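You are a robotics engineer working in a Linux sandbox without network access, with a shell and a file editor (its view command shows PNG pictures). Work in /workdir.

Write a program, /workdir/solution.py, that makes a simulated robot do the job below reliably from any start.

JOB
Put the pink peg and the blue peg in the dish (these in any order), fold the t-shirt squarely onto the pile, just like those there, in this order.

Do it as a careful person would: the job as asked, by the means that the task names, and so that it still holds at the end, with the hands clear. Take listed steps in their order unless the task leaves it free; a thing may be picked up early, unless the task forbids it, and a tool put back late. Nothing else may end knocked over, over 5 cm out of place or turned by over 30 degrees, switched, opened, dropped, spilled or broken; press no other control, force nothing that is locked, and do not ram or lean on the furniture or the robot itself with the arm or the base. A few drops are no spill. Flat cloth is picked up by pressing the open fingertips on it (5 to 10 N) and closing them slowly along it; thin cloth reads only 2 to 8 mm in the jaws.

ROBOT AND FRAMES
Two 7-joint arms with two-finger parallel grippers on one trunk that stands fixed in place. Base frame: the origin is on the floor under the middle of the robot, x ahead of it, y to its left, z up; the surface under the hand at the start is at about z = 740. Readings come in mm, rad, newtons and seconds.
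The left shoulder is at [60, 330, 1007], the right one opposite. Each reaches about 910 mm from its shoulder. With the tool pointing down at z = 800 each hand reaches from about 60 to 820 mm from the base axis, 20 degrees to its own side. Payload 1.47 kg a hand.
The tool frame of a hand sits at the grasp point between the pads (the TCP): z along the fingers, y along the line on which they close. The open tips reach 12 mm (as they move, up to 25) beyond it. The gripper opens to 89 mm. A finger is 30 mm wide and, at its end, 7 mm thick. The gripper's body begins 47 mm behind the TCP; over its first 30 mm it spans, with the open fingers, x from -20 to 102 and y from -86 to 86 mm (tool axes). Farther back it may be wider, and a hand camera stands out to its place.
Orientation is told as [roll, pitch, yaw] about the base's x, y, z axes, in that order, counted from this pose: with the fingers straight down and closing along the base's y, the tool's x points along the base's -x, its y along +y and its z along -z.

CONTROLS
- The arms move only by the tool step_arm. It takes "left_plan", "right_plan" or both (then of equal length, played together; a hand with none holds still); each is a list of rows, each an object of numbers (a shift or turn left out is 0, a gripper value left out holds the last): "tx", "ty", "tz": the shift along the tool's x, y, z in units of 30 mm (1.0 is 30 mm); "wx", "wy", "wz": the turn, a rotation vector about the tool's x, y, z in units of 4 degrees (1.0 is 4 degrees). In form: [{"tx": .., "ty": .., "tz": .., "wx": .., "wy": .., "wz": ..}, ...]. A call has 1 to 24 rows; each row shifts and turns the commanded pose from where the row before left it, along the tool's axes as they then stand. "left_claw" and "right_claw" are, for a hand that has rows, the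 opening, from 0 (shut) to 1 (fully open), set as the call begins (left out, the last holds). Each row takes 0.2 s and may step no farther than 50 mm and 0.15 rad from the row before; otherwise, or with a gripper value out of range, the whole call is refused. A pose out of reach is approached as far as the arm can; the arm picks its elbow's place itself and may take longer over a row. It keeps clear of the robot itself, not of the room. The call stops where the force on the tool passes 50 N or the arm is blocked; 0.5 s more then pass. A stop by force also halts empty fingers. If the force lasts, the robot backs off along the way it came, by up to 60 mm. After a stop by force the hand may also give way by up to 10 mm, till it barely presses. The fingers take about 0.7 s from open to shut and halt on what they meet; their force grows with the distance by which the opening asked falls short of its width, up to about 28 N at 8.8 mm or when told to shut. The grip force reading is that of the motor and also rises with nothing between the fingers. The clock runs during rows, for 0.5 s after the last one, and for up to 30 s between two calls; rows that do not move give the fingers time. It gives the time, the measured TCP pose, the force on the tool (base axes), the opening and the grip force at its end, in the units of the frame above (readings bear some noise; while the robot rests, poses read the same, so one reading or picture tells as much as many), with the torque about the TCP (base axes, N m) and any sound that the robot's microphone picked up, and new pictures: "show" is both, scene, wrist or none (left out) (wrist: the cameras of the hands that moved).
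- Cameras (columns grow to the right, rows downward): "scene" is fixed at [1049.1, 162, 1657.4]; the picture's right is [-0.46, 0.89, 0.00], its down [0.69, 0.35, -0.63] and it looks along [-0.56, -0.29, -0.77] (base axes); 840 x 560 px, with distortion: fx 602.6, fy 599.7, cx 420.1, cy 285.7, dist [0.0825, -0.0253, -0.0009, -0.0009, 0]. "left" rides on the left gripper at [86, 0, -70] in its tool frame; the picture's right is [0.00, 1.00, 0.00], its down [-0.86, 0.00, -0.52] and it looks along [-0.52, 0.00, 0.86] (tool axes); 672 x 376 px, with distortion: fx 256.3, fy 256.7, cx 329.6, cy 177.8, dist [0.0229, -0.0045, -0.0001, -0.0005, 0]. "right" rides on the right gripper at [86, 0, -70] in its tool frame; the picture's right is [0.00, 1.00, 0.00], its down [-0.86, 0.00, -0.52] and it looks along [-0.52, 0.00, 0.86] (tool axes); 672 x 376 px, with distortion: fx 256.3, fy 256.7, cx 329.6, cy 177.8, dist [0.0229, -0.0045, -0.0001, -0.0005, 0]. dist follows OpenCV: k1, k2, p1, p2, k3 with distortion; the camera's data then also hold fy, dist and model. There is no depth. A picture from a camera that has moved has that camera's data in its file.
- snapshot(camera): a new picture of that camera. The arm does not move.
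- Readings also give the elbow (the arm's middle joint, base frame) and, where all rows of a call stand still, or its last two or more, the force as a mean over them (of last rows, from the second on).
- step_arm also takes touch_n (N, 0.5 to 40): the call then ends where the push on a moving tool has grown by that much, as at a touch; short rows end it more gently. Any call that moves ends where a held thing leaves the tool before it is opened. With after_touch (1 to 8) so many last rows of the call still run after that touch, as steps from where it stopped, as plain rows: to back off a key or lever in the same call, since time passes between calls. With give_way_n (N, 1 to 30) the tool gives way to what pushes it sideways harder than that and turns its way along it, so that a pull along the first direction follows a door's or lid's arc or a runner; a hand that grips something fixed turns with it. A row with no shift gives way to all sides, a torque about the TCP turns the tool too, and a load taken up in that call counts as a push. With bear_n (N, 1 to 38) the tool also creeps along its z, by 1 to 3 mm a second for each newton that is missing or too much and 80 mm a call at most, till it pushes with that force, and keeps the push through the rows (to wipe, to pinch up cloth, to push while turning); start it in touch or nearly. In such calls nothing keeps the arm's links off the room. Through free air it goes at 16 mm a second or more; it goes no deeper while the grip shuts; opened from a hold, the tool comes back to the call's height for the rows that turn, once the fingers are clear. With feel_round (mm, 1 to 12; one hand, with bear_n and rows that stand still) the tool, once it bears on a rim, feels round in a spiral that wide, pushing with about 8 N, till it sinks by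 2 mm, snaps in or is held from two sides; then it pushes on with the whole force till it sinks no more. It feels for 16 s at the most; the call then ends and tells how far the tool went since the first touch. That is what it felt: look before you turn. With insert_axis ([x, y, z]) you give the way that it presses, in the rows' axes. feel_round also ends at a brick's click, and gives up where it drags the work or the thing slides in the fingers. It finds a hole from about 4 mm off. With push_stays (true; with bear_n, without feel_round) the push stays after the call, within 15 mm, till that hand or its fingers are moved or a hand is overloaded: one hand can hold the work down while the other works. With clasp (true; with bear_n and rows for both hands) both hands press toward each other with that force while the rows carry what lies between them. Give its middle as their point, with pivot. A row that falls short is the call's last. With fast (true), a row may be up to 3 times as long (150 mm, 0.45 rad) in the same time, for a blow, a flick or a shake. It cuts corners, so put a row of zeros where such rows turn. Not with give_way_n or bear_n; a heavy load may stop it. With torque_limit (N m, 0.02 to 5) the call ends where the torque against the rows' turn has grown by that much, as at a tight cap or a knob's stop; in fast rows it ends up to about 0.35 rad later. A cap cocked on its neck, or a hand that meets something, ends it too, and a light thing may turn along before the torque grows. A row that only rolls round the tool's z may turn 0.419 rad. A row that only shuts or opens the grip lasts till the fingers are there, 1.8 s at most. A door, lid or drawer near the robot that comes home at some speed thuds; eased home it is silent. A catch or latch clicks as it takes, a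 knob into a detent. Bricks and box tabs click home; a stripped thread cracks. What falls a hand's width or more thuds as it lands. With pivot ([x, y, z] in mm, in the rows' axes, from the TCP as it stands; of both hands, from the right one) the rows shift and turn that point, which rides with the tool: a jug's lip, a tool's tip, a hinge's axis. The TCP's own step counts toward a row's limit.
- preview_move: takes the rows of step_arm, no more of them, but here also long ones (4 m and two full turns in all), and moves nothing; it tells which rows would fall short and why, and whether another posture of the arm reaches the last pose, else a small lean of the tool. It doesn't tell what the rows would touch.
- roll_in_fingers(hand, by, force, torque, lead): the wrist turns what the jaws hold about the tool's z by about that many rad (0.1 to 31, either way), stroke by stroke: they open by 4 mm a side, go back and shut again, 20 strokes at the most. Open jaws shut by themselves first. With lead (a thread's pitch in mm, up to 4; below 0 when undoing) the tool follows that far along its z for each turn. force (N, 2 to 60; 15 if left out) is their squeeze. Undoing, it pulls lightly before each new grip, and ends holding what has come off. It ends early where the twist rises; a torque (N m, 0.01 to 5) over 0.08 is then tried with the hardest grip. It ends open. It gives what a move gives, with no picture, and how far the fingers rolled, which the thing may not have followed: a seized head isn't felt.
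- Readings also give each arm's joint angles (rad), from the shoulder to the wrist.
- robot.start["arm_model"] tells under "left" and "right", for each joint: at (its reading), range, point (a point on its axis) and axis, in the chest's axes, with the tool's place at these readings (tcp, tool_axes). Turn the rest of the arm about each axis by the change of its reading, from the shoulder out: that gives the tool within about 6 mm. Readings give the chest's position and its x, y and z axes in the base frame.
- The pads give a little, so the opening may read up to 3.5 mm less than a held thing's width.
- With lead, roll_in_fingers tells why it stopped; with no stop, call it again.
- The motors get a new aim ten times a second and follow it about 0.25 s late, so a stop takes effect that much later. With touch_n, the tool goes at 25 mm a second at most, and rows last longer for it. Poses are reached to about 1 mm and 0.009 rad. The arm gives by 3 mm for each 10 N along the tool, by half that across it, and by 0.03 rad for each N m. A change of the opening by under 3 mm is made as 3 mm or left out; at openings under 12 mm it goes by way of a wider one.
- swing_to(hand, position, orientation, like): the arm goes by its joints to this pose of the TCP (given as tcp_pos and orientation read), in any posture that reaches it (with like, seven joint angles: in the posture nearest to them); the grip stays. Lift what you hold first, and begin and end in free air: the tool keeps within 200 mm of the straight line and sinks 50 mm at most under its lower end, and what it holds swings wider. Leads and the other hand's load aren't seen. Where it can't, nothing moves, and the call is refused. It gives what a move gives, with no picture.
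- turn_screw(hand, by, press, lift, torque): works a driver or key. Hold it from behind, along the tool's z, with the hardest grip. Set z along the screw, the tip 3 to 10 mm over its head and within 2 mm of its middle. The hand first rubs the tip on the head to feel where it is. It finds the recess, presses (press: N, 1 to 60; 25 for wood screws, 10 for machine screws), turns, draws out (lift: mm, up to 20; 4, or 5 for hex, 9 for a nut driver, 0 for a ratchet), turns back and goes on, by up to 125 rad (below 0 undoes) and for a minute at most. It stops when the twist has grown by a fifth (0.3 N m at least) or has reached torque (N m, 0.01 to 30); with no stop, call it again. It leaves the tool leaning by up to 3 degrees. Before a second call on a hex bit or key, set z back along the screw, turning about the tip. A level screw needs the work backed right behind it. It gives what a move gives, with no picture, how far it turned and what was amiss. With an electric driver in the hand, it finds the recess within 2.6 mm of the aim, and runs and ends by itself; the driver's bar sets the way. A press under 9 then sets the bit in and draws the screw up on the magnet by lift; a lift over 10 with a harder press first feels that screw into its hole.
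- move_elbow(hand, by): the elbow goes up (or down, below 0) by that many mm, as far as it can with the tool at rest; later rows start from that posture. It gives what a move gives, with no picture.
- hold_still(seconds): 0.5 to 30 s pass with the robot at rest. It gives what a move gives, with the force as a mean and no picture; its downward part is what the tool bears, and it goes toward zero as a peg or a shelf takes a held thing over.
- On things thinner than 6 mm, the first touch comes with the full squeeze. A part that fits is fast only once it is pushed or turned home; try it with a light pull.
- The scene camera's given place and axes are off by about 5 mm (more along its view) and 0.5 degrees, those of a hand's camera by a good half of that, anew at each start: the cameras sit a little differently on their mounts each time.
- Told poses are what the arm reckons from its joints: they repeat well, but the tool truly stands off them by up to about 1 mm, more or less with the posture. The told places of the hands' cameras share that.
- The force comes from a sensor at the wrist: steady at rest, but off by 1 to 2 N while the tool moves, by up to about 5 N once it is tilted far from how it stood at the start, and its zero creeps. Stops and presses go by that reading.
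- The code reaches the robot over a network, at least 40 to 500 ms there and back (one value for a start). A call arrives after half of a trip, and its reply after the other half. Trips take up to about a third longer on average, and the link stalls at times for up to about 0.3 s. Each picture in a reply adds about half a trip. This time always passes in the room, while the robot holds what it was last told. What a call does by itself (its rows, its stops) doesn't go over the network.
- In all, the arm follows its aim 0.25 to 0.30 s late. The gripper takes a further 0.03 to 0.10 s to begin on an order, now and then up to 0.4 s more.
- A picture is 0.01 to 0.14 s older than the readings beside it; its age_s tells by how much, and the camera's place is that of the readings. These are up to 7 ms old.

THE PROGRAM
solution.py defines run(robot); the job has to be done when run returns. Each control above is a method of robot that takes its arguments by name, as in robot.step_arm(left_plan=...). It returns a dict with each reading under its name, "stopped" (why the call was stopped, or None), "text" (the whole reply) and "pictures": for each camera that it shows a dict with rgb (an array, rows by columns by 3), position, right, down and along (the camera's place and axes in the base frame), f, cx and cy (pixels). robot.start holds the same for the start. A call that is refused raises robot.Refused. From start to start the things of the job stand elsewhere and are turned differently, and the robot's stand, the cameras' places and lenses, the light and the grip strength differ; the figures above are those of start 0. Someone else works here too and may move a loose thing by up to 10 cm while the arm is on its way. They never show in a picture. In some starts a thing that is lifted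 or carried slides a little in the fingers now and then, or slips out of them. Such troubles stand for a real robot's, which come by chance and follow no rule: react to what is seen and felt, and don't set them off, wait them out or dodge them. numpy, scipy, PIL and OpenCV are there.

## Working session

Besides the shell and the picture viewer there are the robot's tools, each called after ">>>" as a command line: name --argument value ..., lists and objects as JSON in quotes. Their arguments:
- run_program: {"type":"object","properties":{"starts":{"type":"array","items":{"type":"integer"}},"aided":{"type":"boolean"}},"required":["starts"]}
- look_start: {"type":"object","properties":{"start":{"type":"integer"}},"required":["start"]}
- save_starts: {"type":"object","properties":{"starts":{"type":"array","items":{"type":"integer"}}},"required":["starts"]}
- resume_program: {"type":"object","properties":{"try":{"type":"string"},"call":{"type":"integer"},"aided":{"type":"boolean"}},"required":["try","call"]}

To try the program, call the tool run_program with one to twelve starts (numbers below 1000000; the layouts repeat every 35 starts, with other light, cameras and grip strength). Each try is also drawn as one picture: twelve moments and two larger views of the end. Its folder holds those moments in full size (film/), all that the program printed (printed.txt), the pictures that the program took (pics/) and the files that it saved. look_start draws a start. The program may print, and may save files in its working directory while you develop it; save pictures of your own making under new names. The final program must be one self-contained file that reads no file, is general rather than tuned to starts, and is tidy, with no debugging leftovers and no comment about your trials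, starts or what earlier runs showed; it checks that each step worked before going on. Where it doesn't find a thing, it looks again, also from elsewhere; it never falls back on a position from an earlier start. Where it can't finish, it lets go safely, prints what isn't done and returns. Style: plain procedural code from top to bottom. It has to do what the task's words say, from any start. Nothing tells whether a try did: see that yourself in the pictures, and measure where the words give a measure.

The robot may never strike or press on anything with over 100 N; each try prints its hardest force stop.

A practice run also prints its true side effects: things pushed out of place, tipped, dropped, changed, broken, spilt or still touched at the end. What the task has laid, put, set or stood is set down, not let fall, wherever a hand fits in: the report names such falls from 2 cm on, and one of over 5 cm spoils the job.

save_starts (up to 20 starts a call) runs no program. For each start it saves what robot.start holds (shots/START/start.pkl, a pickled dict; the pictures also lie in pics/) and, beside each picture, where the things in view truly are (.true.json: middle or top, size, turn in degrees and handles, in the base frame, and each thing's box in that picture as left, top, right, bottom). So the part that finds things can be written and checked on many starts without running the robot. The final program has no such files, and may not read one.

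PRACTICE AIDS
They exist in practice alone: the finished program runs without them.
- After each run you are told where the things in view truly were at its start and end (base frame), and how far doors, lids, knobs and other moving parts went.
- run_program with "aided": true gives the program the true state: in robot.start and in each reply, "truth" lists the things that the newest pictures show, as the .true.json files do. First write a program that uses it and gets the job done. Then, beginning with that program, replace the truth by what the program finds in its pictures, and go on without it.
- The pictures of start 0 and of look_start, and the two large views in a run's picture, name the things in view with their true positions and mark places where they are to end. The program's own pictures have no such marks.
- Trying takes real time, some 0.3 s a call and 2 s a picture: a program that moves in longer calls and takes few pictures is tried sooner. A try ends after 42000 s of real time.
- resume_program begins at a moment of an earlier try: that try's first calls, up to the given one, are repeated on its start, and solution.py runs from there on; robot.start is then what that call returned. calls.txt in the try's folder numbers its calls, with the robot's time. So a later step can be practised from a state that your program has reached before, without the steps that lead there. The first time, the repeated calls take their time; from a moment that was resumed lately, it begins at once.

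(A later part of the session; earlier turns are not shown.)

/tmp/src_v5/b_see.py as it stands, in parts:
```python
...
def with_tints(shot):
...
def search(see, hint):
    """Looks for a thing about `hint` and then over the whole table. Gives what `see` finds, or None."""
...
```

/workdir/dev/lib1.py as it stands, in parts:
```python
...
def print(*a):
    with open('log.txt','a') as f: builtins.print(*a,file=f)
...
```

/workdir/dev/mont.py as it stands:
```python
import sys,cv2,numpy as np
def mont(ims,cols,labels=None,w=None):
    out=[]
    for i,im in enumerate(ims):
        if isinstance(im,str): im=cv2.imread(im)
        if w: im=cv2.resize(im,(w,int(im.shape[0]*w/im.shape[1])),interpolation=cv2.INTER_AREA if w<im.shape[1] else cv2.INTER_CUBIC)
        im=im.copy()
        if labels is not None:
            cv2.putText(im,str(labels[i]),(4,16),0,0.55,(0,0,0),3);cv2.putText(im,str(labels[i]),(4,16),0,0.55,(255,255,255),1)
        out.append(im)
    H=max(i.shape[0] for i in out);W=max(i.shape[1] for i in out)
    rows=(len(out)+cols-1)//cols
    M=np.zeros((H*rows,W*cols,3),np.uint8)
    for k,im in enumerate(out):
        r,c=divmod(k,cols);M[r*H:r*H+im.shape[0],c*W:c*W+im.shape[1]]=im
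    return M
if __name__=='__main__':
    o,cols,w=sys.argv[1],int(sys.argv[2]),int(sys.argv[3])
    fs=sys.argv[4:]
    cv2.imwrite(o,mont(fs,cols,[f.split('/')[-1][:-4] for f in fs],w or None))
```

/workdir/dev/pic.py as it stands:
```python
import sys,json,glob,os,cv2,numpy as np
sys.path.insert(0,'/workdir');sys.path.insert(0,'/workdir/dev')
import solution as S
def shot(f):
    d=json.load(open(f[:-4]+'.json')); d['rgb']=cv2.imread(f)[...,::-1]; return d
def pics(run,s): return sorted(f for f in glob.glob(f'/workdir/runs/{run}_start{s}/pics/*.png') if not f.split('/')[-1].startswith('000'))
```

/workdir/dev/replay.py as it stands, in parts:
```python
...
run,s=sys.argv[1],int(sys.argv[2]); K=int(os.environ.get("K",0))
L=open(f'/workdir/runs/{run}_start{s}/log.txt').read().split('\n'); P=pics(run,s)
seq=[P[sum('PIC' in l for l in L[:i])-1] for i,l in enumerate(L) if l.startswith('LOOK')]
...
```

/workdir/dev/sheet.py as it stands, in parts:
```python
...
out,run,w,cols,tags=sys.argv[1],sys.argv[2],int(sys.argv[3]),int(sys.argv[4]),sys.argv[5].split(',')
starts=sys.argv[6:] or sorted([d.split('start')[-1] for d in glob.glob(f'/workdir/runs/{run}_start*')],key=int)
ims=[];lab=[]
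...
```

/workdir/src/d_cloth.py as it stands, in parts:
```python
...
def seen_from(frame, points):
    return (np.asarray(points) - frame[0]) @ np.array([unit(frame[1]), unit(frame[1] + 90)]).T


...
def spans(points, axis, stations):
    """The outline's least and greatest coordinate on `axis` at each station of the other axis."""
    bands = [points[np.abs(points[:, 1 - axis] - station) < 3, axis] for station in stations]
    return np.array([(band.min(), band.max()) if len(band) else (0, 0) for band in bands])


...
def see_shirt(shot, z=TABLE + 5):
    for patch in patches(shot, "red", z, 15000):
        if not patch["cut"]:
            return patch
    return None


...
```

View /workdir/viz/a.jpg

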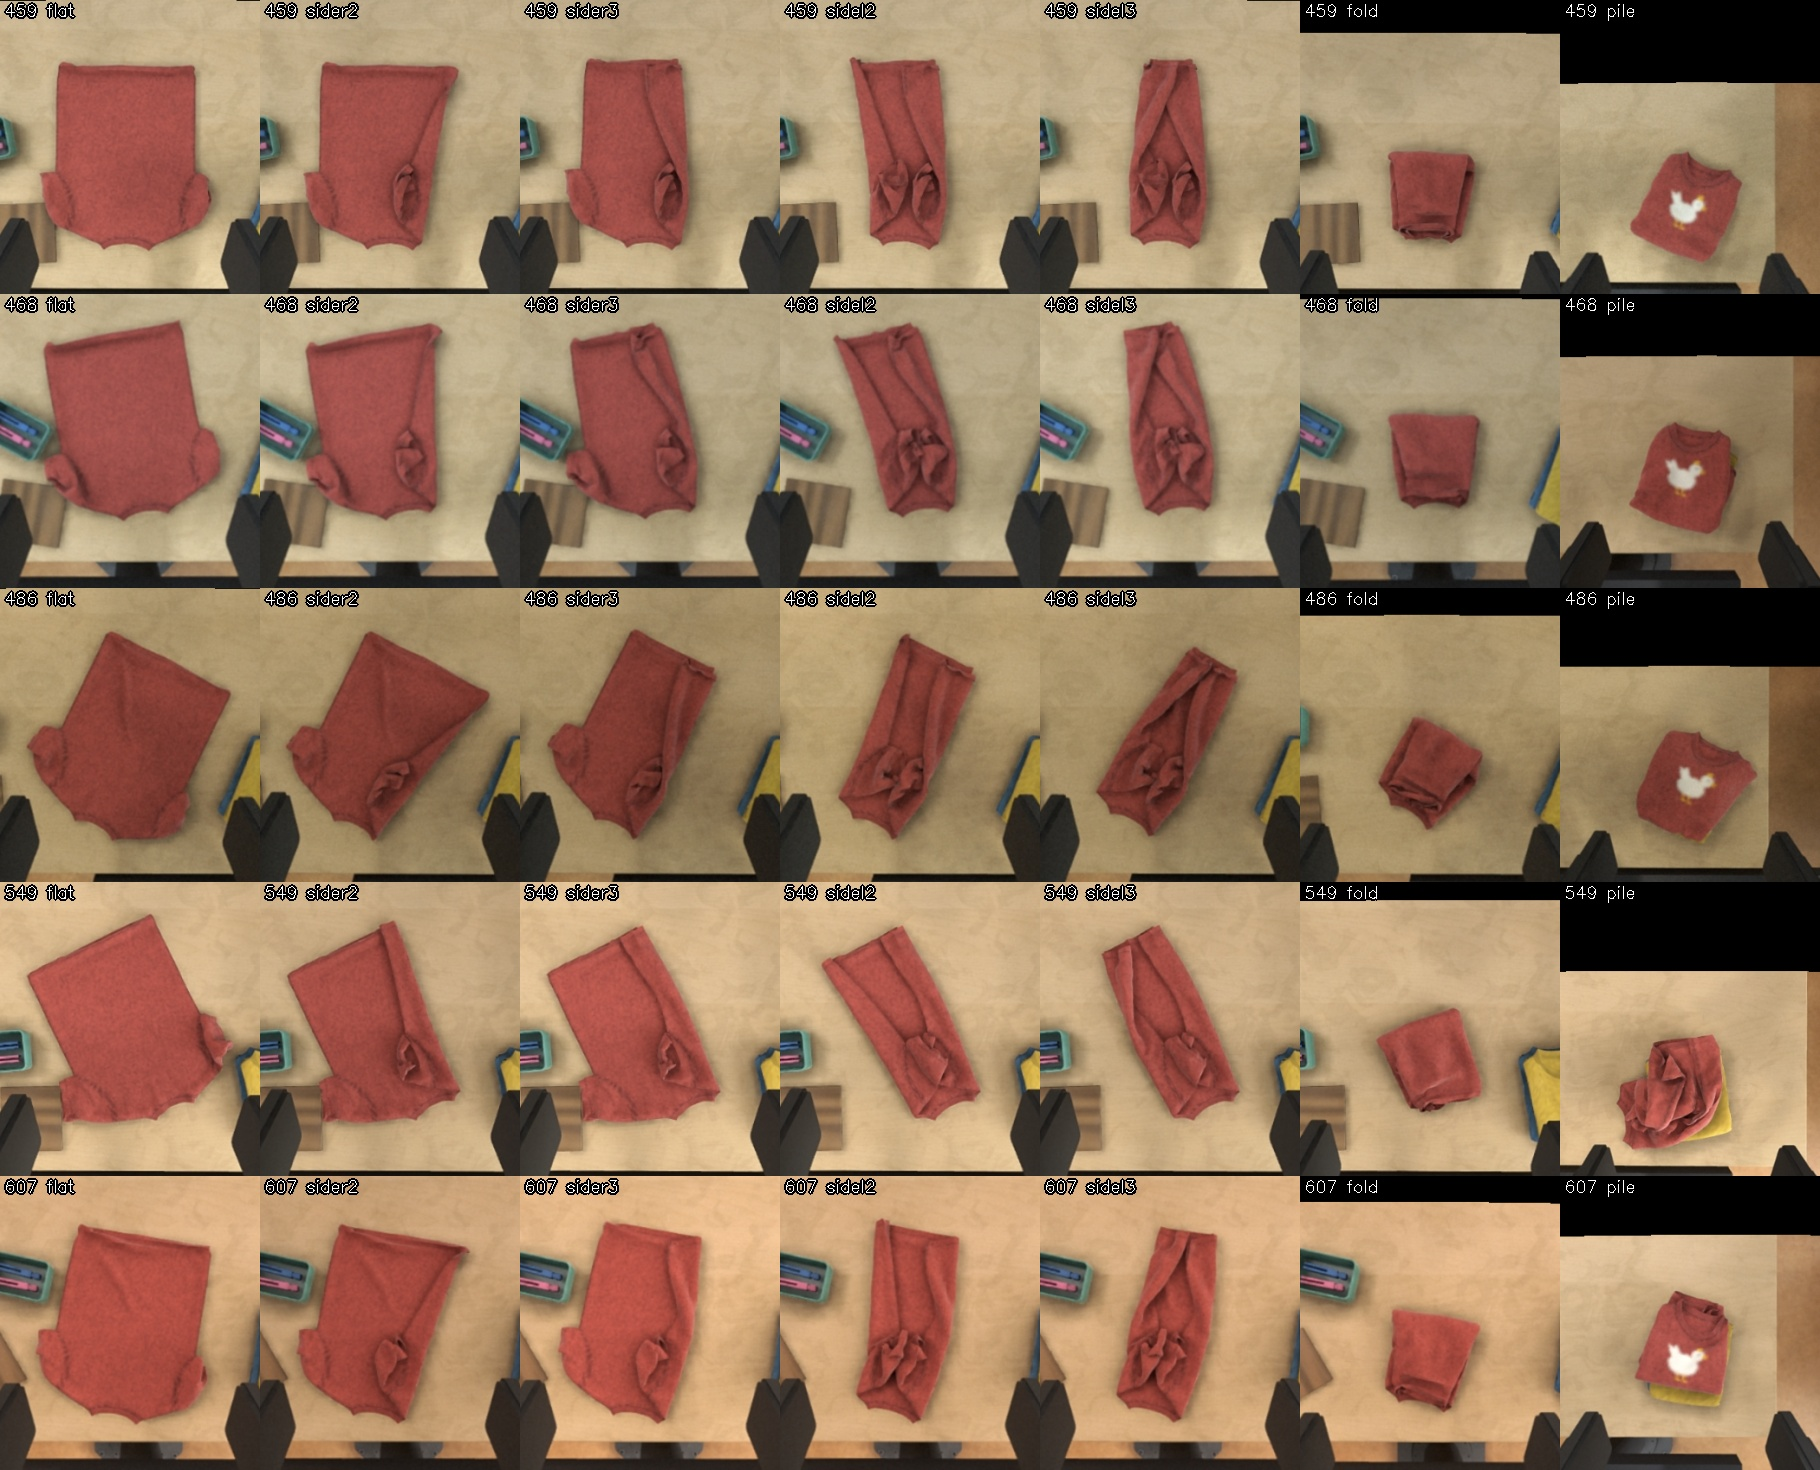

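View /workdir/viz/b.jpg

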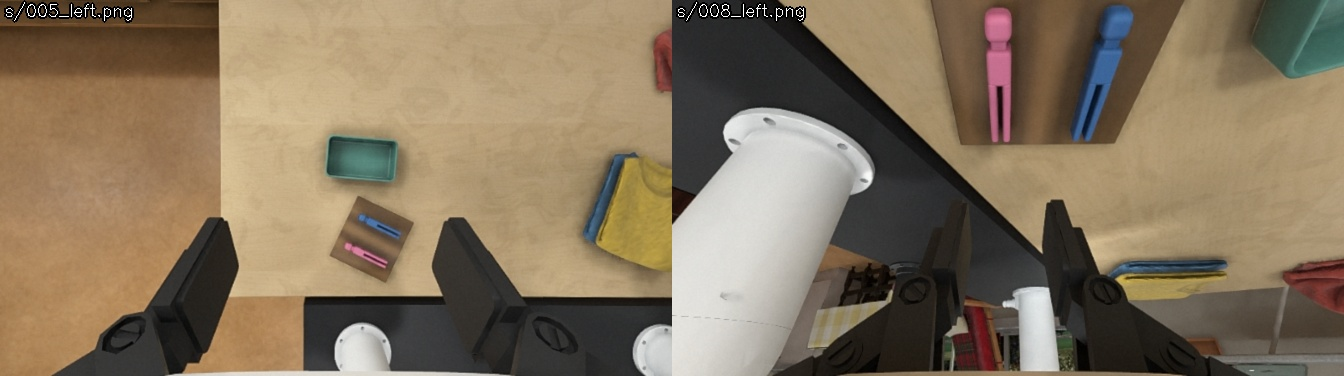

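```bash
cd /workdir && cat dev/pic.py; cat > dev/widen.py <<'E'
import sys,re,ast,glob;sys.path.insert(0,'/workdir/dev')
from pic import *
def tips(points):
    # collar tips at the low-along end
    xs=np.arange(-90,91,2.0); n=S.spans(points,0,xs)[:,0]; n[n==0]=1e3
    best=None
    for i in range(len(xs)):
        for j in range(i+42,min(i+54,len(xs))):
            sc=n[i]+n[j]-0.8*n[(i+j)//2]*2+0.0*abs(xs[i]+xs[j])
            if n[(i+j)//2]<500 and (best is None or sc<best[0]): best=(sc,i,j)
    _,i,j=best
    return np.array([(n[i]+n[j])/2,(xs[i]+xs[j])/2])
for run in sys.argv[1:]:
  for d in sorted(glob.glob(f'/workdir/runs/{run}_start*')):
    s=int(d.split('start')[-1])
    if run=='015' and s>=490: continue
    L=open(d+'/log.txt').read().split('\n'); P=pics(run,s)
    looks=[(l.split()[1],P[sum('PIC' in l for l in L[:i])-1]) for i,l in enumerate(L) if l.startswith('LOOK')]
    st=[l for l in L if l.startswith('STRIP')]; pk=[l for l in L if l.startswith('PACKET')]
    if not st or not pk: continue
    m=re.match(r'STRIP (\[.*?\]) (\S+)',st[0]); fr=(np.array(ast.literal_eval(m[1])),float(m[2]))
    m=re.search(r'PILE (\[.*?\]) (\S+)',pk[0]); pf=(np.array(ast.literal_eval(m[1])),float(m[2]))
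    a=S.see_shirt(S.with_tints(shot([p for t,p in looks if t.startswith('side')][-1])),748)['outline']
    b=S.see_shirt(S.with_tints(shot([p for t,p in looks if t=='pile'][0])),795)['outline']
    A=S.seen_from(fr,a); B=S.seen_from(pf,b)*[-1,1]
    ta,tb=tips(A),tips(B)
    sa=S.spans(A-ta,1,[45,90,140,190,300,400]); sb=S.spans(B-tb,1,[45,90,140,190])
    f=lambda v:' '.join('%3d'%x for x in v)
    print(run,'%3d'%s,'R',f(-sa[:,0]),'->',f(-sb[:,0]),'| L',f(sa[:,1]),'->',f(sb[:,1]),'| collar %4d %4d len %d'%(ta[1],tb[1],np.ptp(B[:,0])))
E
python dev/widen.py 012 013 014 015
```

```text
import sys,json,glob,os,cv2,numpy as np
sys.path.insert(0,'/workdir');sys.path.insert(0,'/workdir/dev')
import solution as S
def shot(f):
    d=json.load(open(f[:-4]+'.json')); d['rgb']=cv2.imread(f)[...,::-1]; return d
def pics(run,s): return sorted(f for f in glob.glob(f'/workdir/runs/{run}_start{s}/pics/*.png') if not f.split('/')[-1].startswith('000'))
012   0 R  62  73  81  80  69  62 ->  82  90  93  95 | L  81  88  96  97  87  75 ->  78  88  88  91 | collar   -8    2 len 240
012  18 R  66  71  75  79  72  59 ->  64  67  64  63 | L  72  78  80  84  85  76 ->  99 103  97 102 | collar   -3  -17 len 228
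012  19 R  54  67  76  77  71  60 ->  66  68  70  65 | L  71  79  85  92  87  84 ->  90 101 102  98 | collar   -7   14 len 230
012  26 R  57  68  70  72  64  59 ->  61  78  76  78 | L  72  78  85  83  74  67 ->  82  85  87  88 | collar   -6   -8 len 234
012  29 R  68  75  81  85  85  71 ->  79  90  80  76 | L  78  81  89  94  83  77 -> 123 119 117 120 | collar   -4  -26 len 226
012   3 R  71  80  82  87  82  77 ->  88  93  94  97 | L  68  85  85  88  79  68 ->  70  72  72  76 | collar   -1    8 len 226
012  30 R  68  78  87  91  95  87 ->  75  68  68  72 | L 116 165 196 191  73  57 -> 124 151 155 121 | collar  -46  -48 len 237
012  31 R  74  84  88  88  77  62 ->  87  88  90  91 | L  71  76  77  81  93  90 -> 106 102  99  90 | collar    4    2 len 224
012  32 R  59  61  65  68  67  56 ->  76  77  72  73 | L  87  93  95  99 102  98 ->  97 106 107 100 | collar  -15  -14 len 219
012   5 R  66  72  76  77  71  60 ->  62  60  57  55 | L  72  76  77  84  95  99 -> 110 113 111 115 | collar   -2  -33 len 233
012   8 R  57  63  68  66  60  51 ->  76  77  70  61 | L  86  94  94  93  95  92 ->  96  99  98 100 | collar  -15  -20 len 224
012   9 R  63  72  80  84  80  70 ->  72  72  74  72 | L  67  74  82  87  83  78 ->  93 104 106 102 | collar   -2  -19 len 223
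013   0 R  84  86  84  84  78  68 ->  97  99  95  96 | L  98  99  99  97  86  69 ->  98 100  98  95 | collar   -7    0 len 225
013  10 R  72  76  75  72  61  45 ->  79  84  87  89 | L 103 106 104 101  92  86 ->  97 100  97  95 | collar  -15   -4 len 219
013  18 R  75  77  77  72  66  57 ->  87  91  91  92 | L 103 103 101 100  92  80 ->  95  96  90  85 | collar  -13    4 len 226
013  26 R  79  80  80  79  71  58 ->  79  81  81  82 | L  93  96  95  95  87  72 -> 102 102 102 105 | collar   -8  -15 len 225
013  29 R  80  84  82  75  57  35 ->  96 102  98  94 | L 104 104  98  97  90  83 ->  97  96  91  92 | collar  -10   -6 len 221
013   3 R  74  76  78  76  66  56 ->  82  83  85  86 | L  83  87  85  87  85  77 ->  85  88  85  78 | collar   -5    2 len 221
013  30 R  97 100  96  94  98  97 -> 106 108 103  99 | L  84  83  80  79  70  51 ->  88  87  86  82 | collar    8   10 len 222
013  31 R  73  74  76  73  63  46 ->  88  96  94 102 | L  93  94  93  93  84  73 ->  93  86  81  76 | collar  -10    8 len 215
013  32 R  77  78  76  71  56  35 ->  80  80  78  86 | L 103 103 102  96  91  85 -> 102 102  98  92 | collar  -13   -4 len 224
013   5 R  77  75  72  65  43  19 ->  87  91  92  89 | L 113 111 106 102  93 110 ->  95  94  90  92 | collar  -18   -3 len 226
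013   8 R  65  71  70  67  62  48 ->  87  85  80  73 | L  98 102 102 101  83  76 -> 103 126 117 107 | collar  -16  -22 len 225
014   1 R  84  88  87  86  81  74 ->  89  96  97  98 | L  97  94  92  93  96 101 ->  95  91  88  85 | collar   -4    7 len 227
014  13 R  81  83  88  88  82  73 -> 106 117 115 101 | L  97 100 102 104 114 125 ->  96  97  97  90 | collar   -8    8 len 225
014  14 R  85  86  87  85  74  63 ->  82  87  83  83 | L  89  86  86  85  87  86 -> 101 101  97  98 | collar    0   -8 len 233
014  16 R  73  74  74  71  73  64 ->  78 104  99  91 | L 106 106 103 104 104  98 -> 102 104 101 101 | collar  -16   -6 len 242
014  19 R  78  80  79  77  62  43 -> 100 100  96  94 | L 107 104 102 101  99 112 ->  92  91  81  79 | collar  -12    0 len 235
014   2 R  88  89  90  88  79  68 ->  89  91  89  87 | L  97  98  95  95 102 107 ->  96 110 107 101 | collar   -4   -6 len 229
014  24 R  68  71  69  64  58  40 ->  81  83  85  86 | L 111 114 111 105 113 114 -> 103 101 102 100 | collar  -21   -8 len 214
014  33 R  76  79  79  78  69  52 -> 118 112 106 103 | L 101 103 101 102 103 103 ->  91  90  79  79 | collar  -12   10 len 206
014   4 R  83  83  83  81  73  64 ->  94  94  91  89 | L 104 105 103 101  85  75 -> 113 125 114 108 | collar  -10  -10 len 234
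014   6 R  85  84  81  81  72  58 ->  91  91  89  91 | L  97 100  99  96  88  85 -> 101 103  99  97 | collar   -8   -3 len 226
014   7 R  92  91  88  85  77  61 ->  99 101  99  95 | L  96  98  97  93  87  79 ->  96 100  96  93 | collar   -4   -2 len 226
014   9 R 100 100  97  95  84  69 -> 120 114 105  92 | L  89  89  85  84  86  84 ->  94  97  94  91 | collar    6   -2 len 225
015 422 R  76  81  87  93  85  84 -> 130 138 132 121 | L  70  83  89  91  90  76 ->  61  64  64  68 | collar   -1   34 len 226
015 436 R  88  94  93  90  78  61 ->  86  93  86  83 | L  85  89  86  85  81  95 ->  93  99  98  99 | collar    2   -3 len 230
015 440 R  80  82  83  81  74  64 ->  92  91  83  72 | L  87  93  92  91  95  93 -> 105 112 111 111 | collar   -5  -18 len 240
015 446 R  71  82  88  86  65  55 ->  84  99 106 101 | L  82  94  95  94  95  94 ->  89  92  87  80 | collar   -5   21 len 237
015 453 R  77  84  79  81  84  84 ->  83  89  85  87 | L  84  89  93  93  83  68 ->  84  88  92  95 | collar   -4   -4 len 221
015 459 R  79  88  87  82  73  59 ->  85  90  89  81 | L  84  86  89  86  76  60 ->  96 103 107 115 | collar   -1   -8 len 223
015 468 R  77  85  89  85  72  54 ->  98 121 121 124 | L  85  92  95  94  84  80 ->  77  82  80  77 | collar   -4   26 len 236
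015 486 R  61  71  71  64  62  52 -> 104  89  76  61 | L 106 105 106 104  89  78 -> 118 122 119 118 | collar  -18  -19 len 230
```

```bash
cd /workdir && ls runs/015_start468/film | head -14 | tr '\n' ' '; cat dev/frames.py | head -20; cat > dev/hang.py <<'E'
import sys,re,glob;sys.path.insert(0,'/workdir/dev')
from mont import *
ims=[];lab=[]
for run in sys.argv[1:]:
  for d in sorted(glob.glob(f'/workdir/runs/{run}_start*')):
    if run=='015' and int(d.split('start')[-1])>=490: continue
    L=open(d+'/log.txt').read().split('\n')
    i=[k for k,l in enumerate(L) if l.startswith('PACKET')]
    if not i: continue
    T=[]
    for l in L[i[0]:]:
        m=re.search(r't=([\d.]+).* w([\d.]+)',l)
        if m and 1<float(m[2])<12: T.append(float(m[1]))
        elif T and m: break
    for f in sorted(glob.glob(d+'/film/*.png')):
        t=re.findall(r'([\d.]+)s',f.split('/')[-1])
        if t and T and T[0]+1<float(t[0])<T[-1]: print(f,T); ims.append(f); lab.append(d[-11:]+' %.1f'%(float(t[0])-T[0]))
E
python dev/hang.py 012 013 014 015
```

```text
00_0s.png 01_18s.png 02_43s.png 03_62s.png 04_87s.png 05_106s.png 06_133s.png 07_161s.png 08_203s.png 09_239s.png 10_300s.png 11_342s.png import sys;sys.path.insert(0,'/workdir');sys.path.insert(0,'/workdir/dev')
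import os;os.chdir('/tmp')
import solution as S,numpy as np,pickle,cv2
from mont import mont
from col import things
ims=[]
for i in map(int,sys.argv[1:]):
    T=things(i);y=T['folded yellow t-shirt'];pile=dict(middle=np.array(y['centre'][:2]),axis=y['yaw']+90,long=220,short=182)
    if 'dish' in T: dish=dict(middle=np.array(T['dish']['centre'][:2]),axis=T['dish']['yaw'],long=150,short=90)
    else: t=T['line dish'];dish=dict(middle=np.array(t['top'][:2]),axis=t['yaw'],long=150,short=90)
    S.now['mat']={c:np.array(T[c+' peg']['centre'][:2]) for c in('pink','blue')}
    G,F=S.choose_frames(pile,dish)
    im=np.full((220,400,3),255,'u1');P=lambda p:(int((900-p[1])/4),int((880-p[0])/4))
    def poly(f,pts,c): cv2.polylines(im,[np.array([P(S.place_in(f,a,b)) for a,b in pts])],True,c,1,cv2.LINE_AA)
    for t,c in((pile,(0,160,200)),(dish,(0,160,0))): poly((t['middle'],t['axis']),[(a*t['long']/2,b*t['short']/2) for a,b in((1,1),(1,-1),(-1,-1),(-1,1))],c)
    cv2.circle(im,P(np.mean(list(S.now['mat'].values()),0)),20,(50,80,120))
    h=[(212,160),(-60,160),(-45,190),(-105,243),(-185,150),(-212,58)];poly(F,h+[(a,-b) for a,b in h[::-1]],(0,0,255))
    h=[(150,160),(-55,160),(-55,240),(-135,240)];poly(G,h+[(a,-b) for a,b in h[::-1]],(255,100,0))
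    for s in S.SHOULDER.values(): cv2.circle(im,P(s),12,0)
    cv2.putText(im,f"{i} {F[0].astype(int)} {F[1]} {G[1]}",(5,15),0,.5,0);ims.append(im)
```

```bash
cd /workdir && grep -n "def fold_in" -A62 runs/013_start3/solution.py | cut -d- -f2- | head -80; for s in 0 10 18 26 29 3 30 31 32 5 8; do grep -E "^(SIDE|HELD)" runs/013_start$s/log.txt | sed -E 's/\[[0-9.-]+, [0-9.-]+\] -?[0-9.]+ \[/[/' | cut -c1-130 | grep -v HELD | tr '\n' ' ' | sed -E 's/SIDE/\n/g' | awk -v s=$s 'NF{print s,$0}' ; done | head -50
```

```text
824:def fold_in(frame, side, grip, goal, opening, rest, peek=False):
    """Pinches the shirt's side at `grip` (along, across) and turns it over onto `goal`."""
    grip, goal = (place_in(frame, along, side * across) for along, across in (grip, goal))
    hand = min(BOTH, key=lambda hand: max(reach_to(hand, grip), reach_to(hand, goal) - 70, 690) - side * OUTWARD[hand])
    def glance():  #dev
        red = patches(picture(hand), "red", TABLE + 8, 5000); dump("held", frame[0])  #dev
        if red: note("HELD", side, side_edge(frame, np.vstack([r["outline"] for r in red]), side, [-180, -120, -60, 0]).astype(int))  #dev
    done = pinch({hand: (grip, frame[1])}, opening, thick=25) and turn_over({hand: goal}, rest, glance if peek else None)
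    let_go([hand], -side * 8 * unit(frame[1] + 90), 30)
    return done


def side_grip(frame, outline, side, alongs, inset, things):
    """The outermost place (along, across) inside that side's edge where the fingers are clear of the things."""
    edge = np.convolve(side_edge(frame, outline, side, alongs), np.ones(5) / 5, "valid")
    places = [(along, out - inset - extra) for along, out in zip(alongs[2:], edge) for extra in range(0, 60, 4)]
    room = lambda place: min(gap_to(thing, place_in(frame, place[0], side * place[1])) for thing in things)
    return np.array(max(places, key=lambda place: place[1] + 3 * min(0, room(place) - 45)))


def fold_sides(frame, outline, things):
    """Folds both sides onto the back. Gives the frame and the outline of the strip, or None."""
    stations = np.linspace(-30, 180, 15)
    collar, hem = ends_of(frame, outline)
    for side in (-1, 1):
        for k, part in enumerate(("sleeve", "hem")):
            now["tag"] = "side" + "rl"[side > 0] + str(k + 2)  #dev
            for inset, opening in ((8, 24), (12, 36)) if part == "sleeve" else ((12, 34), (18, 44)):
                if part == "hem":
                    grip = side_grip(frame, outline, side, np.arange(hem - 90, hem - 8, 4), inset, things)
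                    done = fold_in(frame, side, grip, (hem - 22, -5), opening, 11)
                else:
                    grip = side_grip(frame, outline, side, np.arange(collar + 80, collar + 165, 4), inset, things)
                    done = fold_in(frame, side, grip, (grip[0], 2 * 90 - grip[1] + opening / 2), opening, 20, True)
                before, outline = outline, find_shirt(frame[0])
                if outline is None:
                    return None
                moved = side_edge(frame, outline, -side, stations) - side_edge(frame, before, -side, stations)
                frame = shifted(frame, stations, -side * moved)
                note("SIDE", side, part, done, grip, frame[0], frame[1], *[side_edge(frame, outline, s, np.linspace(-180, 180, 7)).astype(int) for s in (1, -1)], true("red t-shirt").get("top_z"))  #dev
                if done:
                    break
    return frame, outline


def fold_hem(frame, outline, size):
    """Turns the hem's half of the strip over toward the collar, so that the packet is `size` long."""
    collar, hem = ends_of(frame, outline)
    frame = centred(frame, outline, collar + 50, collar + size)
    right, left = np.median(spans(seen_from(frame, outline), 1, [hem - 15, hem - 25, hem - 35]), axis=0)
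    half = np.clip((left - right) / 2 - 22, 54, 65)
    places = [(left + right) / 2 + side * half for side in (1, -1)]
    edges = spans(seen_from(frame, outline), 0, places)[:, 1]
    note("STRIP", frame[0], frame[1], collar, hem, left, right, edges)  #dev
    grips = {hand: (place_in(frame, edge - 10, across), frame[1] + 90 * OUTWARD[hand])
             for hand, edge, across in zip(BOTH, edges, places)}
    goals = {hand: place_in(frame, 2 * (collar + size) - (edge - 10), OUTWARD[hand] * half) for hand, edge in zip(BOTH, edges)}
    done = pinch(grips, thick=25) and turn_over(goals, 12)
    let_go(BOTH, -20 * unit(frame[1]))
    return done


def pile_frame(pile):
0  -1 sleeve True [-87.9, 181.6] [111, 185, 195, 159, 159, 159, 158] [90, 94, 92, 90, 92, 125, 151] 779.0 
0  -1 hem True [177.9, 139.4] [106, 183, 194, 159, 157, 158, 159] [91, 92, 89, 89, 84, 75, 68] 779.0 
0  1 sleeve True [-103.9, 195.0] [88, 91, 92, 93, 93, 114, 153] [91, 94, 91, 89, 84, 75, 68] 781.0 
0  1 hem True [177.9, 139.7] [85, 90, 92, 91, 87, 82, 75] [95, 96, 92, 89, 84, 75, 69] 781.0 
10  -1 sleeve True [-92.0, 182.0] [112, 178, 198, 160, 157, 157, 155] [79, 85, 83, 84, 100, 122, 144] 774.0 
10  -1 hem True [170.0, 138.0] [108, 177, 198, 159, 157, 158, 157] [75, 82, 79, 76, 73, 65, 58] 774.0 
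10  1 sleeve True [-72.0, 193.2] [96, 97, 94, 97, 101, 116, 151] [75, 82, 79, 76, 73, 65, 58] 773.0 
10  1 hem True [186.0, 140.5] [100, 103, 100, 95, 89, 82, 77] [71, 78, 77, 76, 73, 65, 58] 773.0 
18  -1 sleeve True [-70.6, 190.7] [101, 173, 196, 160, 157, 158, 156] [83, 87, 83, 83, 89, 119, 137] 776.0 
18  -1 hem True [164.6, 135.1] [97, 174, 195, 159, 158, 158, 155] [81, 84, 82, 79, 72, 70, 65] 775.0 
18  1 sleeve True [-70.6, 188.6] [93, 96, 90, 91, 92, 110, 149] [81, 84, 84, 79, 72, 70, 63] 775.0 
18  1 hem True [176.6, 135.5] [92, 94, 92, 92, 89, 85, 79] [82, 86, 84, 80, 71, 69, 63] 775.0 
26  -1 sleeve True [-80.3, 180.0] [101, 176, 204, 160, 160, 160, 158] [76, 77, 77, 79, 108, 136, 127] 780.0 
26  -1 hem True [158.3, 146.1] [101, 175, 208, 161, 159, 160, 159] [74, 76, 75, 73, 70, 63, 57] 774.0 
26  1 sleeve True [-68.3, 203.3] [88, 99, 98, 98, 102, 108, 142] [74, 77, 76, 73, 70, 64, 57] 778.0 
26  1 hem True [194.3, 135.5] [90, 104, 101, 99, 94, 88, 79] [70, 74, 74, 73, 71, 63, 56] 778.0 
29  -1 sleeve True [-115.1, 177.7] [131, 188, 196, 160, 161, 160, 159] [87, 95, 94, 98, 107, 122, 137] 776.0 
29  -1 hem True [189.1, 126.7] [130, 188, 195, 161, 161, 160, 159] [89, 93, 89, 76, 69, 59, 50] 778.0 
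29  1 sleeve True [-71.1, 185.8] [98, 97, 91, 93, 93, 118, 146] [85, 91, 88, 76, 69, 59, 50] 778.0 
29  1 hem True [173.1, 135.0] [105, 103, 95, 91, 84, 77, 71] [79, 86, 86, 75, 70, 59, 50] 777.0 
3  -1 sleeve True [-94.0, 188.1] [102, 200, 199, 157, 158, 156, 153] [81, 87, 86, 88, 107, 129, 154] 775.0 
3  -1 hem True [168.0, 145.6] [104, 200, 197, 157, 156, 156, 153] [81, 87, 88, 86, 81, 75, 68] 774.0 
3  1 sleeve True [-102.0, 201.9] [74, 76, 75, 77, 78, 104, 125] [83, 89, 90, 88, 81, 75, 66] 792.0 
3  1 hem True [164.0, 123.2] [72, 75, 75, 76, 75, 74, 69] [86, 89, 90, 87, 82, 73, 66] 791.0 
30  -1 sleeve True [-77.9, 193.6] [118, 183, 197, 163, 162, 162, 161] [98, 104, 101, 100, 103, 128, 157] 776.0 
30  -1 hem True [179.9, 144.6] [113, 183, 197, 162, 162, 162, 162] [97, 99, 90, 84, 80, 77, 71] 776.0 
30  1 sleeve True [-85.9, 187.0] [85, 84, 85, 85, 89, 111, 153] [95, 97, 89, 83, 80, 77, 70] 781.0 
30  1 hem True [179.9, 139.5] [82, 86, 88, 91, 90, 88, 80] [96, 99, 89, 82, 81, 76, 71] 781.0 
31  -1 sleeve True [-117.6, 174.1] [117, 184, 196, 161, 161, 160, 159] [78, 78, 77, 88, 109, 137, 154] 777.0 
31  -1 hem True [175.6, 141.3] [119, 185, 196, 161, 161, 160, 159] [74, 77, 79, 72, 70, 66, 59] 776.0 
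31  1 sleeve True [-81.6, 191.1] [93, 93, 92, 95, 96, 107, 142] [73, 76, 79, 72, 71, 65, 59] 777.0 
31  1 hem True [179.6, 128.1] [98, 97, 94, 93, 86, 77, 67] [66, 72, 76, 72, 72, 65, 58] 774.0 
32  -1 sleeve True [-79.3, 187.1] [105, 184, 199, 159, 157, 156, 157] [83, 86, 83, 80, 103, 136, 132] 776.0 
32  -1 hem True [161.3, 143.3] [99, 184, 201, 159, 156, 155, 158] [79, 82, 79, 76, 73, 61, 52] 775.0 
32  1 sleeve True [-83.3, 204.3] [94, 99, 97, 96, 100, 110, 144] [78, 83, 80, 77, 73, 61, 52] 775.0 
32  1 hem True [181.3, 132.9] [92, 103, 98, 90, 82, 81, 74] [75, 80, 79, 75, 73, 61, 49] 775.0 
5  -1 sleeve True [-87.4, 188.4] [125, 186, 199, 160, 159, 158, 159] [81, 82, 81, 80, 107, 140, 122] 778.0 
5  -1 hem True [161.4, 139.7] [124, 188, 200, 160, 160, 157, 159] [78, 80, 80, 78, 74, 70, 64] 778.0 
5  1 sleeve True [-91.4, 200.5] [106, 107, 100, 103, 103, 107, 111] [78, 80, 80, 78, 74, 70, 64] 773.0 
5  1 hem True [169.4, 99.1] [78, 117, 102, 87, 71, 63, 63] [68, 76, 78, 79, 74, 71, 63] 774.0 
8  -1 sleeve True [-112.3, 238.3] [108, 222, 210, 158, 159, 160, 160] [75, 82, 82, 84, 90, 121, 134] 774.0 
8  -1 hem True [166.3, 132.7] [107, 218, 212, 158, 159, 159, 161] [73, 81, 79, 77, 76, 72, 66] 772.0 
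8  1 sleeve True [-96.3, 228.2] [83, 92, 95, 100, 104, 108, 112] [73, 82, 80, 77, 76, 72, 66] 776.0 
8  1 hem True [194.3, 102.1] [86, 95, 93, 89, 76, 71, 64] [69, 79, 79, 77, 76, 73, 66] 777.0 
```

```bash
cd /workdir && grep -n "def turn_over" -A22 runs/013_start3/solution.py | cut -d- -f2-; cat > dev/collar.py <<'E'
import sys,re,ast,glob;sys.path.insert(0,'/workdir/dev')
from pic import *
exec(open('/workdir/dev/widen.py').read().split('for run in')[0])
for run in sys.argv[1:]:
  for d in sorted(glob.glob(f'/workdir/runs/{run}_start*')):
    s=int(d.split('start')[-1])
    L=open(d+'/log.txt').read().split('\n'); P=pics(run,s)
    looks=[(l.split()[1],P[sum('PIC' in l for l in L[:i])-1]) for i,l in enumerate(L) if l.startswith('LOOK')]
    fl=[p for t,p in looks if t=='flat'][-1]
    o=S.see_shirt(S.with_tints(shot(fl)))['outline']
    m=re.match(r'FLAT (\[.*?\]) (\S+)',[l for l in L if l.startswith('FLAT')][-1]); fr=(np.array(ast.literal_eval(m[1])),float(m[2]))
    out=[]
    for p in [fl]+[p for t,p in looks if t.startswith('side')]:
        A=S.seen_from(fr,S.see_shirt(S.with_tints(shot(p)),745)['outline']); t=tips(A)
        sp=S.spans(A,1,[t[0]+45,t[0]+240])
        out.append('c%3d (%3d %3d|%3d %3d)'%(t[1],-sp[0,0],sp[0,1],-sp[1,0],sp[1,1]))
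    print(run,'%3d'%s,*out)
E
python dev/collar.py 013 014 2>&1 | tail -24
```

```text
538:def turn_over(goals, rest, peek=None):
    """Carries each pinched edge over in a gable to its goal and lays it there."""
    routes = {}
    for hand, goal in goals.items():
        begin = tips_of(hand)[:2]
        peak = 0.4 * length(goal - begin)
        routes[hand] = [[*(begin + share * (goal - begin)), TABLE + rest + height * peak]
                        for share, height in ((0.1, 0.4), (0.4, 0.95), (0.6, 0.95), (0.88, 0.42), (1, 0))]
    if peek:  #dev
        carry({hand: route[:-1] for hand, route in routes.items()}, step=35); peek(); routes = {hand: route[-1:] for hand, route in routes.items()}  #dev
    carry(routes, step=35)
    return holds_cloth(goals)


# ---------------------------------------------------------------- measuring the shirt

def place_in(frame, along, across):
    """A frame is an origin and an angle; `along` runs from the collar toward the hem, `across` to the left."""
    return frame[0] + along * unit(frame[1]) + across * unit(frame[1] + 90)


def seen_from(frame, points):
    return (np.asarray(points) - frame[0]) @ np.array([unit(frame[1]), unit(frame[1] + 90)]).T
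013   0 c-11 (158 154|160 160) c-11 ( 92 154| 90 160) c-11 ( 92 150| 88 158) c-11 ( 92  92| 90  92) c -9 ( 92  90| 91  82)
013  10 c-12 (150 141|158 158) c-13 ( 82 141| 92 158) c-11 ( 80 139| 74 160) c-11 ( 80  95| 74  99) c-10 ( 80  97| 76  87)
013  18 c -6 (147 130|158 159) c -9 ( 85 130| 84 160) c-11 ( 85 130| 74 161) c -6 ( 85  94| 75  93) c -6 ( 85  94| 78  89)
013  26 c  0 (149 120|161 160) c -1 ( 77 120| 95 160) c  0 ( 78 120| 72 160) c  1 ( 78  93| 73 101) c -1 ( 79  94| 72  98)
013  29 c -8 (151 156|161 161) c -8 ( 89 153|102 161) c -8 ( 89 151| 76 158) c -6 ( 88  97| 77  90) c -8 ( 88  96| 80  84)
013   3 c-11 (157 142|158 157) c -4 ( 83 144| 98 157) c -4 ( 83 144| 86 157) c -9 ( 85  74| 86  77) c -7 ( 83  76| 90  71)
013  30 c -2 (141 146|162 162) c -2 (100 146|102 162) c -2 (100 149| 83 161) c -5 (100  81| 84  85) c  0 ( 99  82| 89  85)
013  31 c -8 (147 137|160 160) c-13 ( 80 132| 94 157) c-10 ( 80 132| 76 156) c -8 ( 78  87| 77  91) c -8 ( 78  89| 77  85)
013  32 c -2 (141 147|158 158) c -7 ( 84 149| 94 158) c -7 ( 82 145| 76 155) c -7 ( 83  97| 76  96) c -4 ( 84  97| 73  83)
013   5 c -5 (150 144|158 160) c -3 ( 80 148| 88 160) c  4 ( 82 148| 76 160) c  0 ( 82 104| 76 104) c 22 ( 72 120| 81  71)
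013   8 c-10 (147 138|158 158) c-10 ( 76 138| 87 158) c-10 ( 76 138| 76 158) c -8 ( 77  84| 76 103) c -6 ( 76  88| 82  74)
013   9 c-11 (154 147|160 160) c-15 ( 86 149| 84 160) c-15 ( 86 149| 74 160) c-10 ( 86  89| 74  94) c -6 ( 84  94| 82  64)
014   1 c-12 (154 147|157 158) c-10 ( 94 151| 95 158) c-12 ( 92 145| 89 156) c-10 ( 94  89| 89  88)
014  13 c-10 (159 147|159 158) c-10 ( 91 147|106 158) c-12 ( 89 145|101 156) c-10 ( 91  87|102  95)
014  14 c -6 (151 139|163 163) c -8 ( 89 139|104 163) c -7 ( 89 141| 86 162) c  0 ( 89  86| 87  80) c -4 ( 86  88| 89  80)
014  16 c-11 (166 138|160 160) c-11 ( 84 138| 93 160) c -6 ( 84 138| 94 157) c -4 ( 83  98| 94  88) c -6 ( 81  99| 97  82)
014  19 c -8 (146 149|162 161) c -6 ( 87 149|101 161) c -6 ( 87 149| 92 160) c -6 ( 87  97| 93  81) c  8 ( 81 107| 99  75)
014   2 c -5 (144 139|160 160) c -5 ( 88 137| 95 160) c -2 ( 90 135| 90 159) c  0 ( 91  95| 90  93)
014  24 c-15 (149 140|158 158) c-22 ( 96 127|103 149) c-13 ( 83 140| 94 158) c-20 ( 96  86|107  91) c -6 ( 82  99| 91  81)
014  33 c-10 (156 142|161 161) c -6 ( 85 144| 96 161) c-17 ( 92 149| 90 162) c-16 ( 92 151| 90 162) c-14 ( 92  86| 92  91) c-12 ( 92  86| 94  86)
014   4 c -7 (159 148|159 158) c -9 ( 94 146| 93 158) c-11 ( 95 146| 87 159) c -9 ( 95  90| 87 105) c -7 ( 95  92| 87  91)
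014   6 c -2 (147 143|159 159) c -4 ( 88 143| 92 159) c -9 ( 92 147| 88 158) c -6 ( 92  90| 89  96) c -2 ( 90  91| 91  82)
014   7 c -5 (146 149|161 161) c -4 ( 91 149| 94 161) c -4 ( 91 152| 79 161) c -2 ( 91  97| 79  99) c  0 ( 90  99| 85  89)
014   9 c  0 (145 139|160 160) c -2 ( 95 139|104 160) c  2 ( 97 139| 90 160) c  0 ( 97  93| 90  90) c  2 ( 93  97| 94  82)
```

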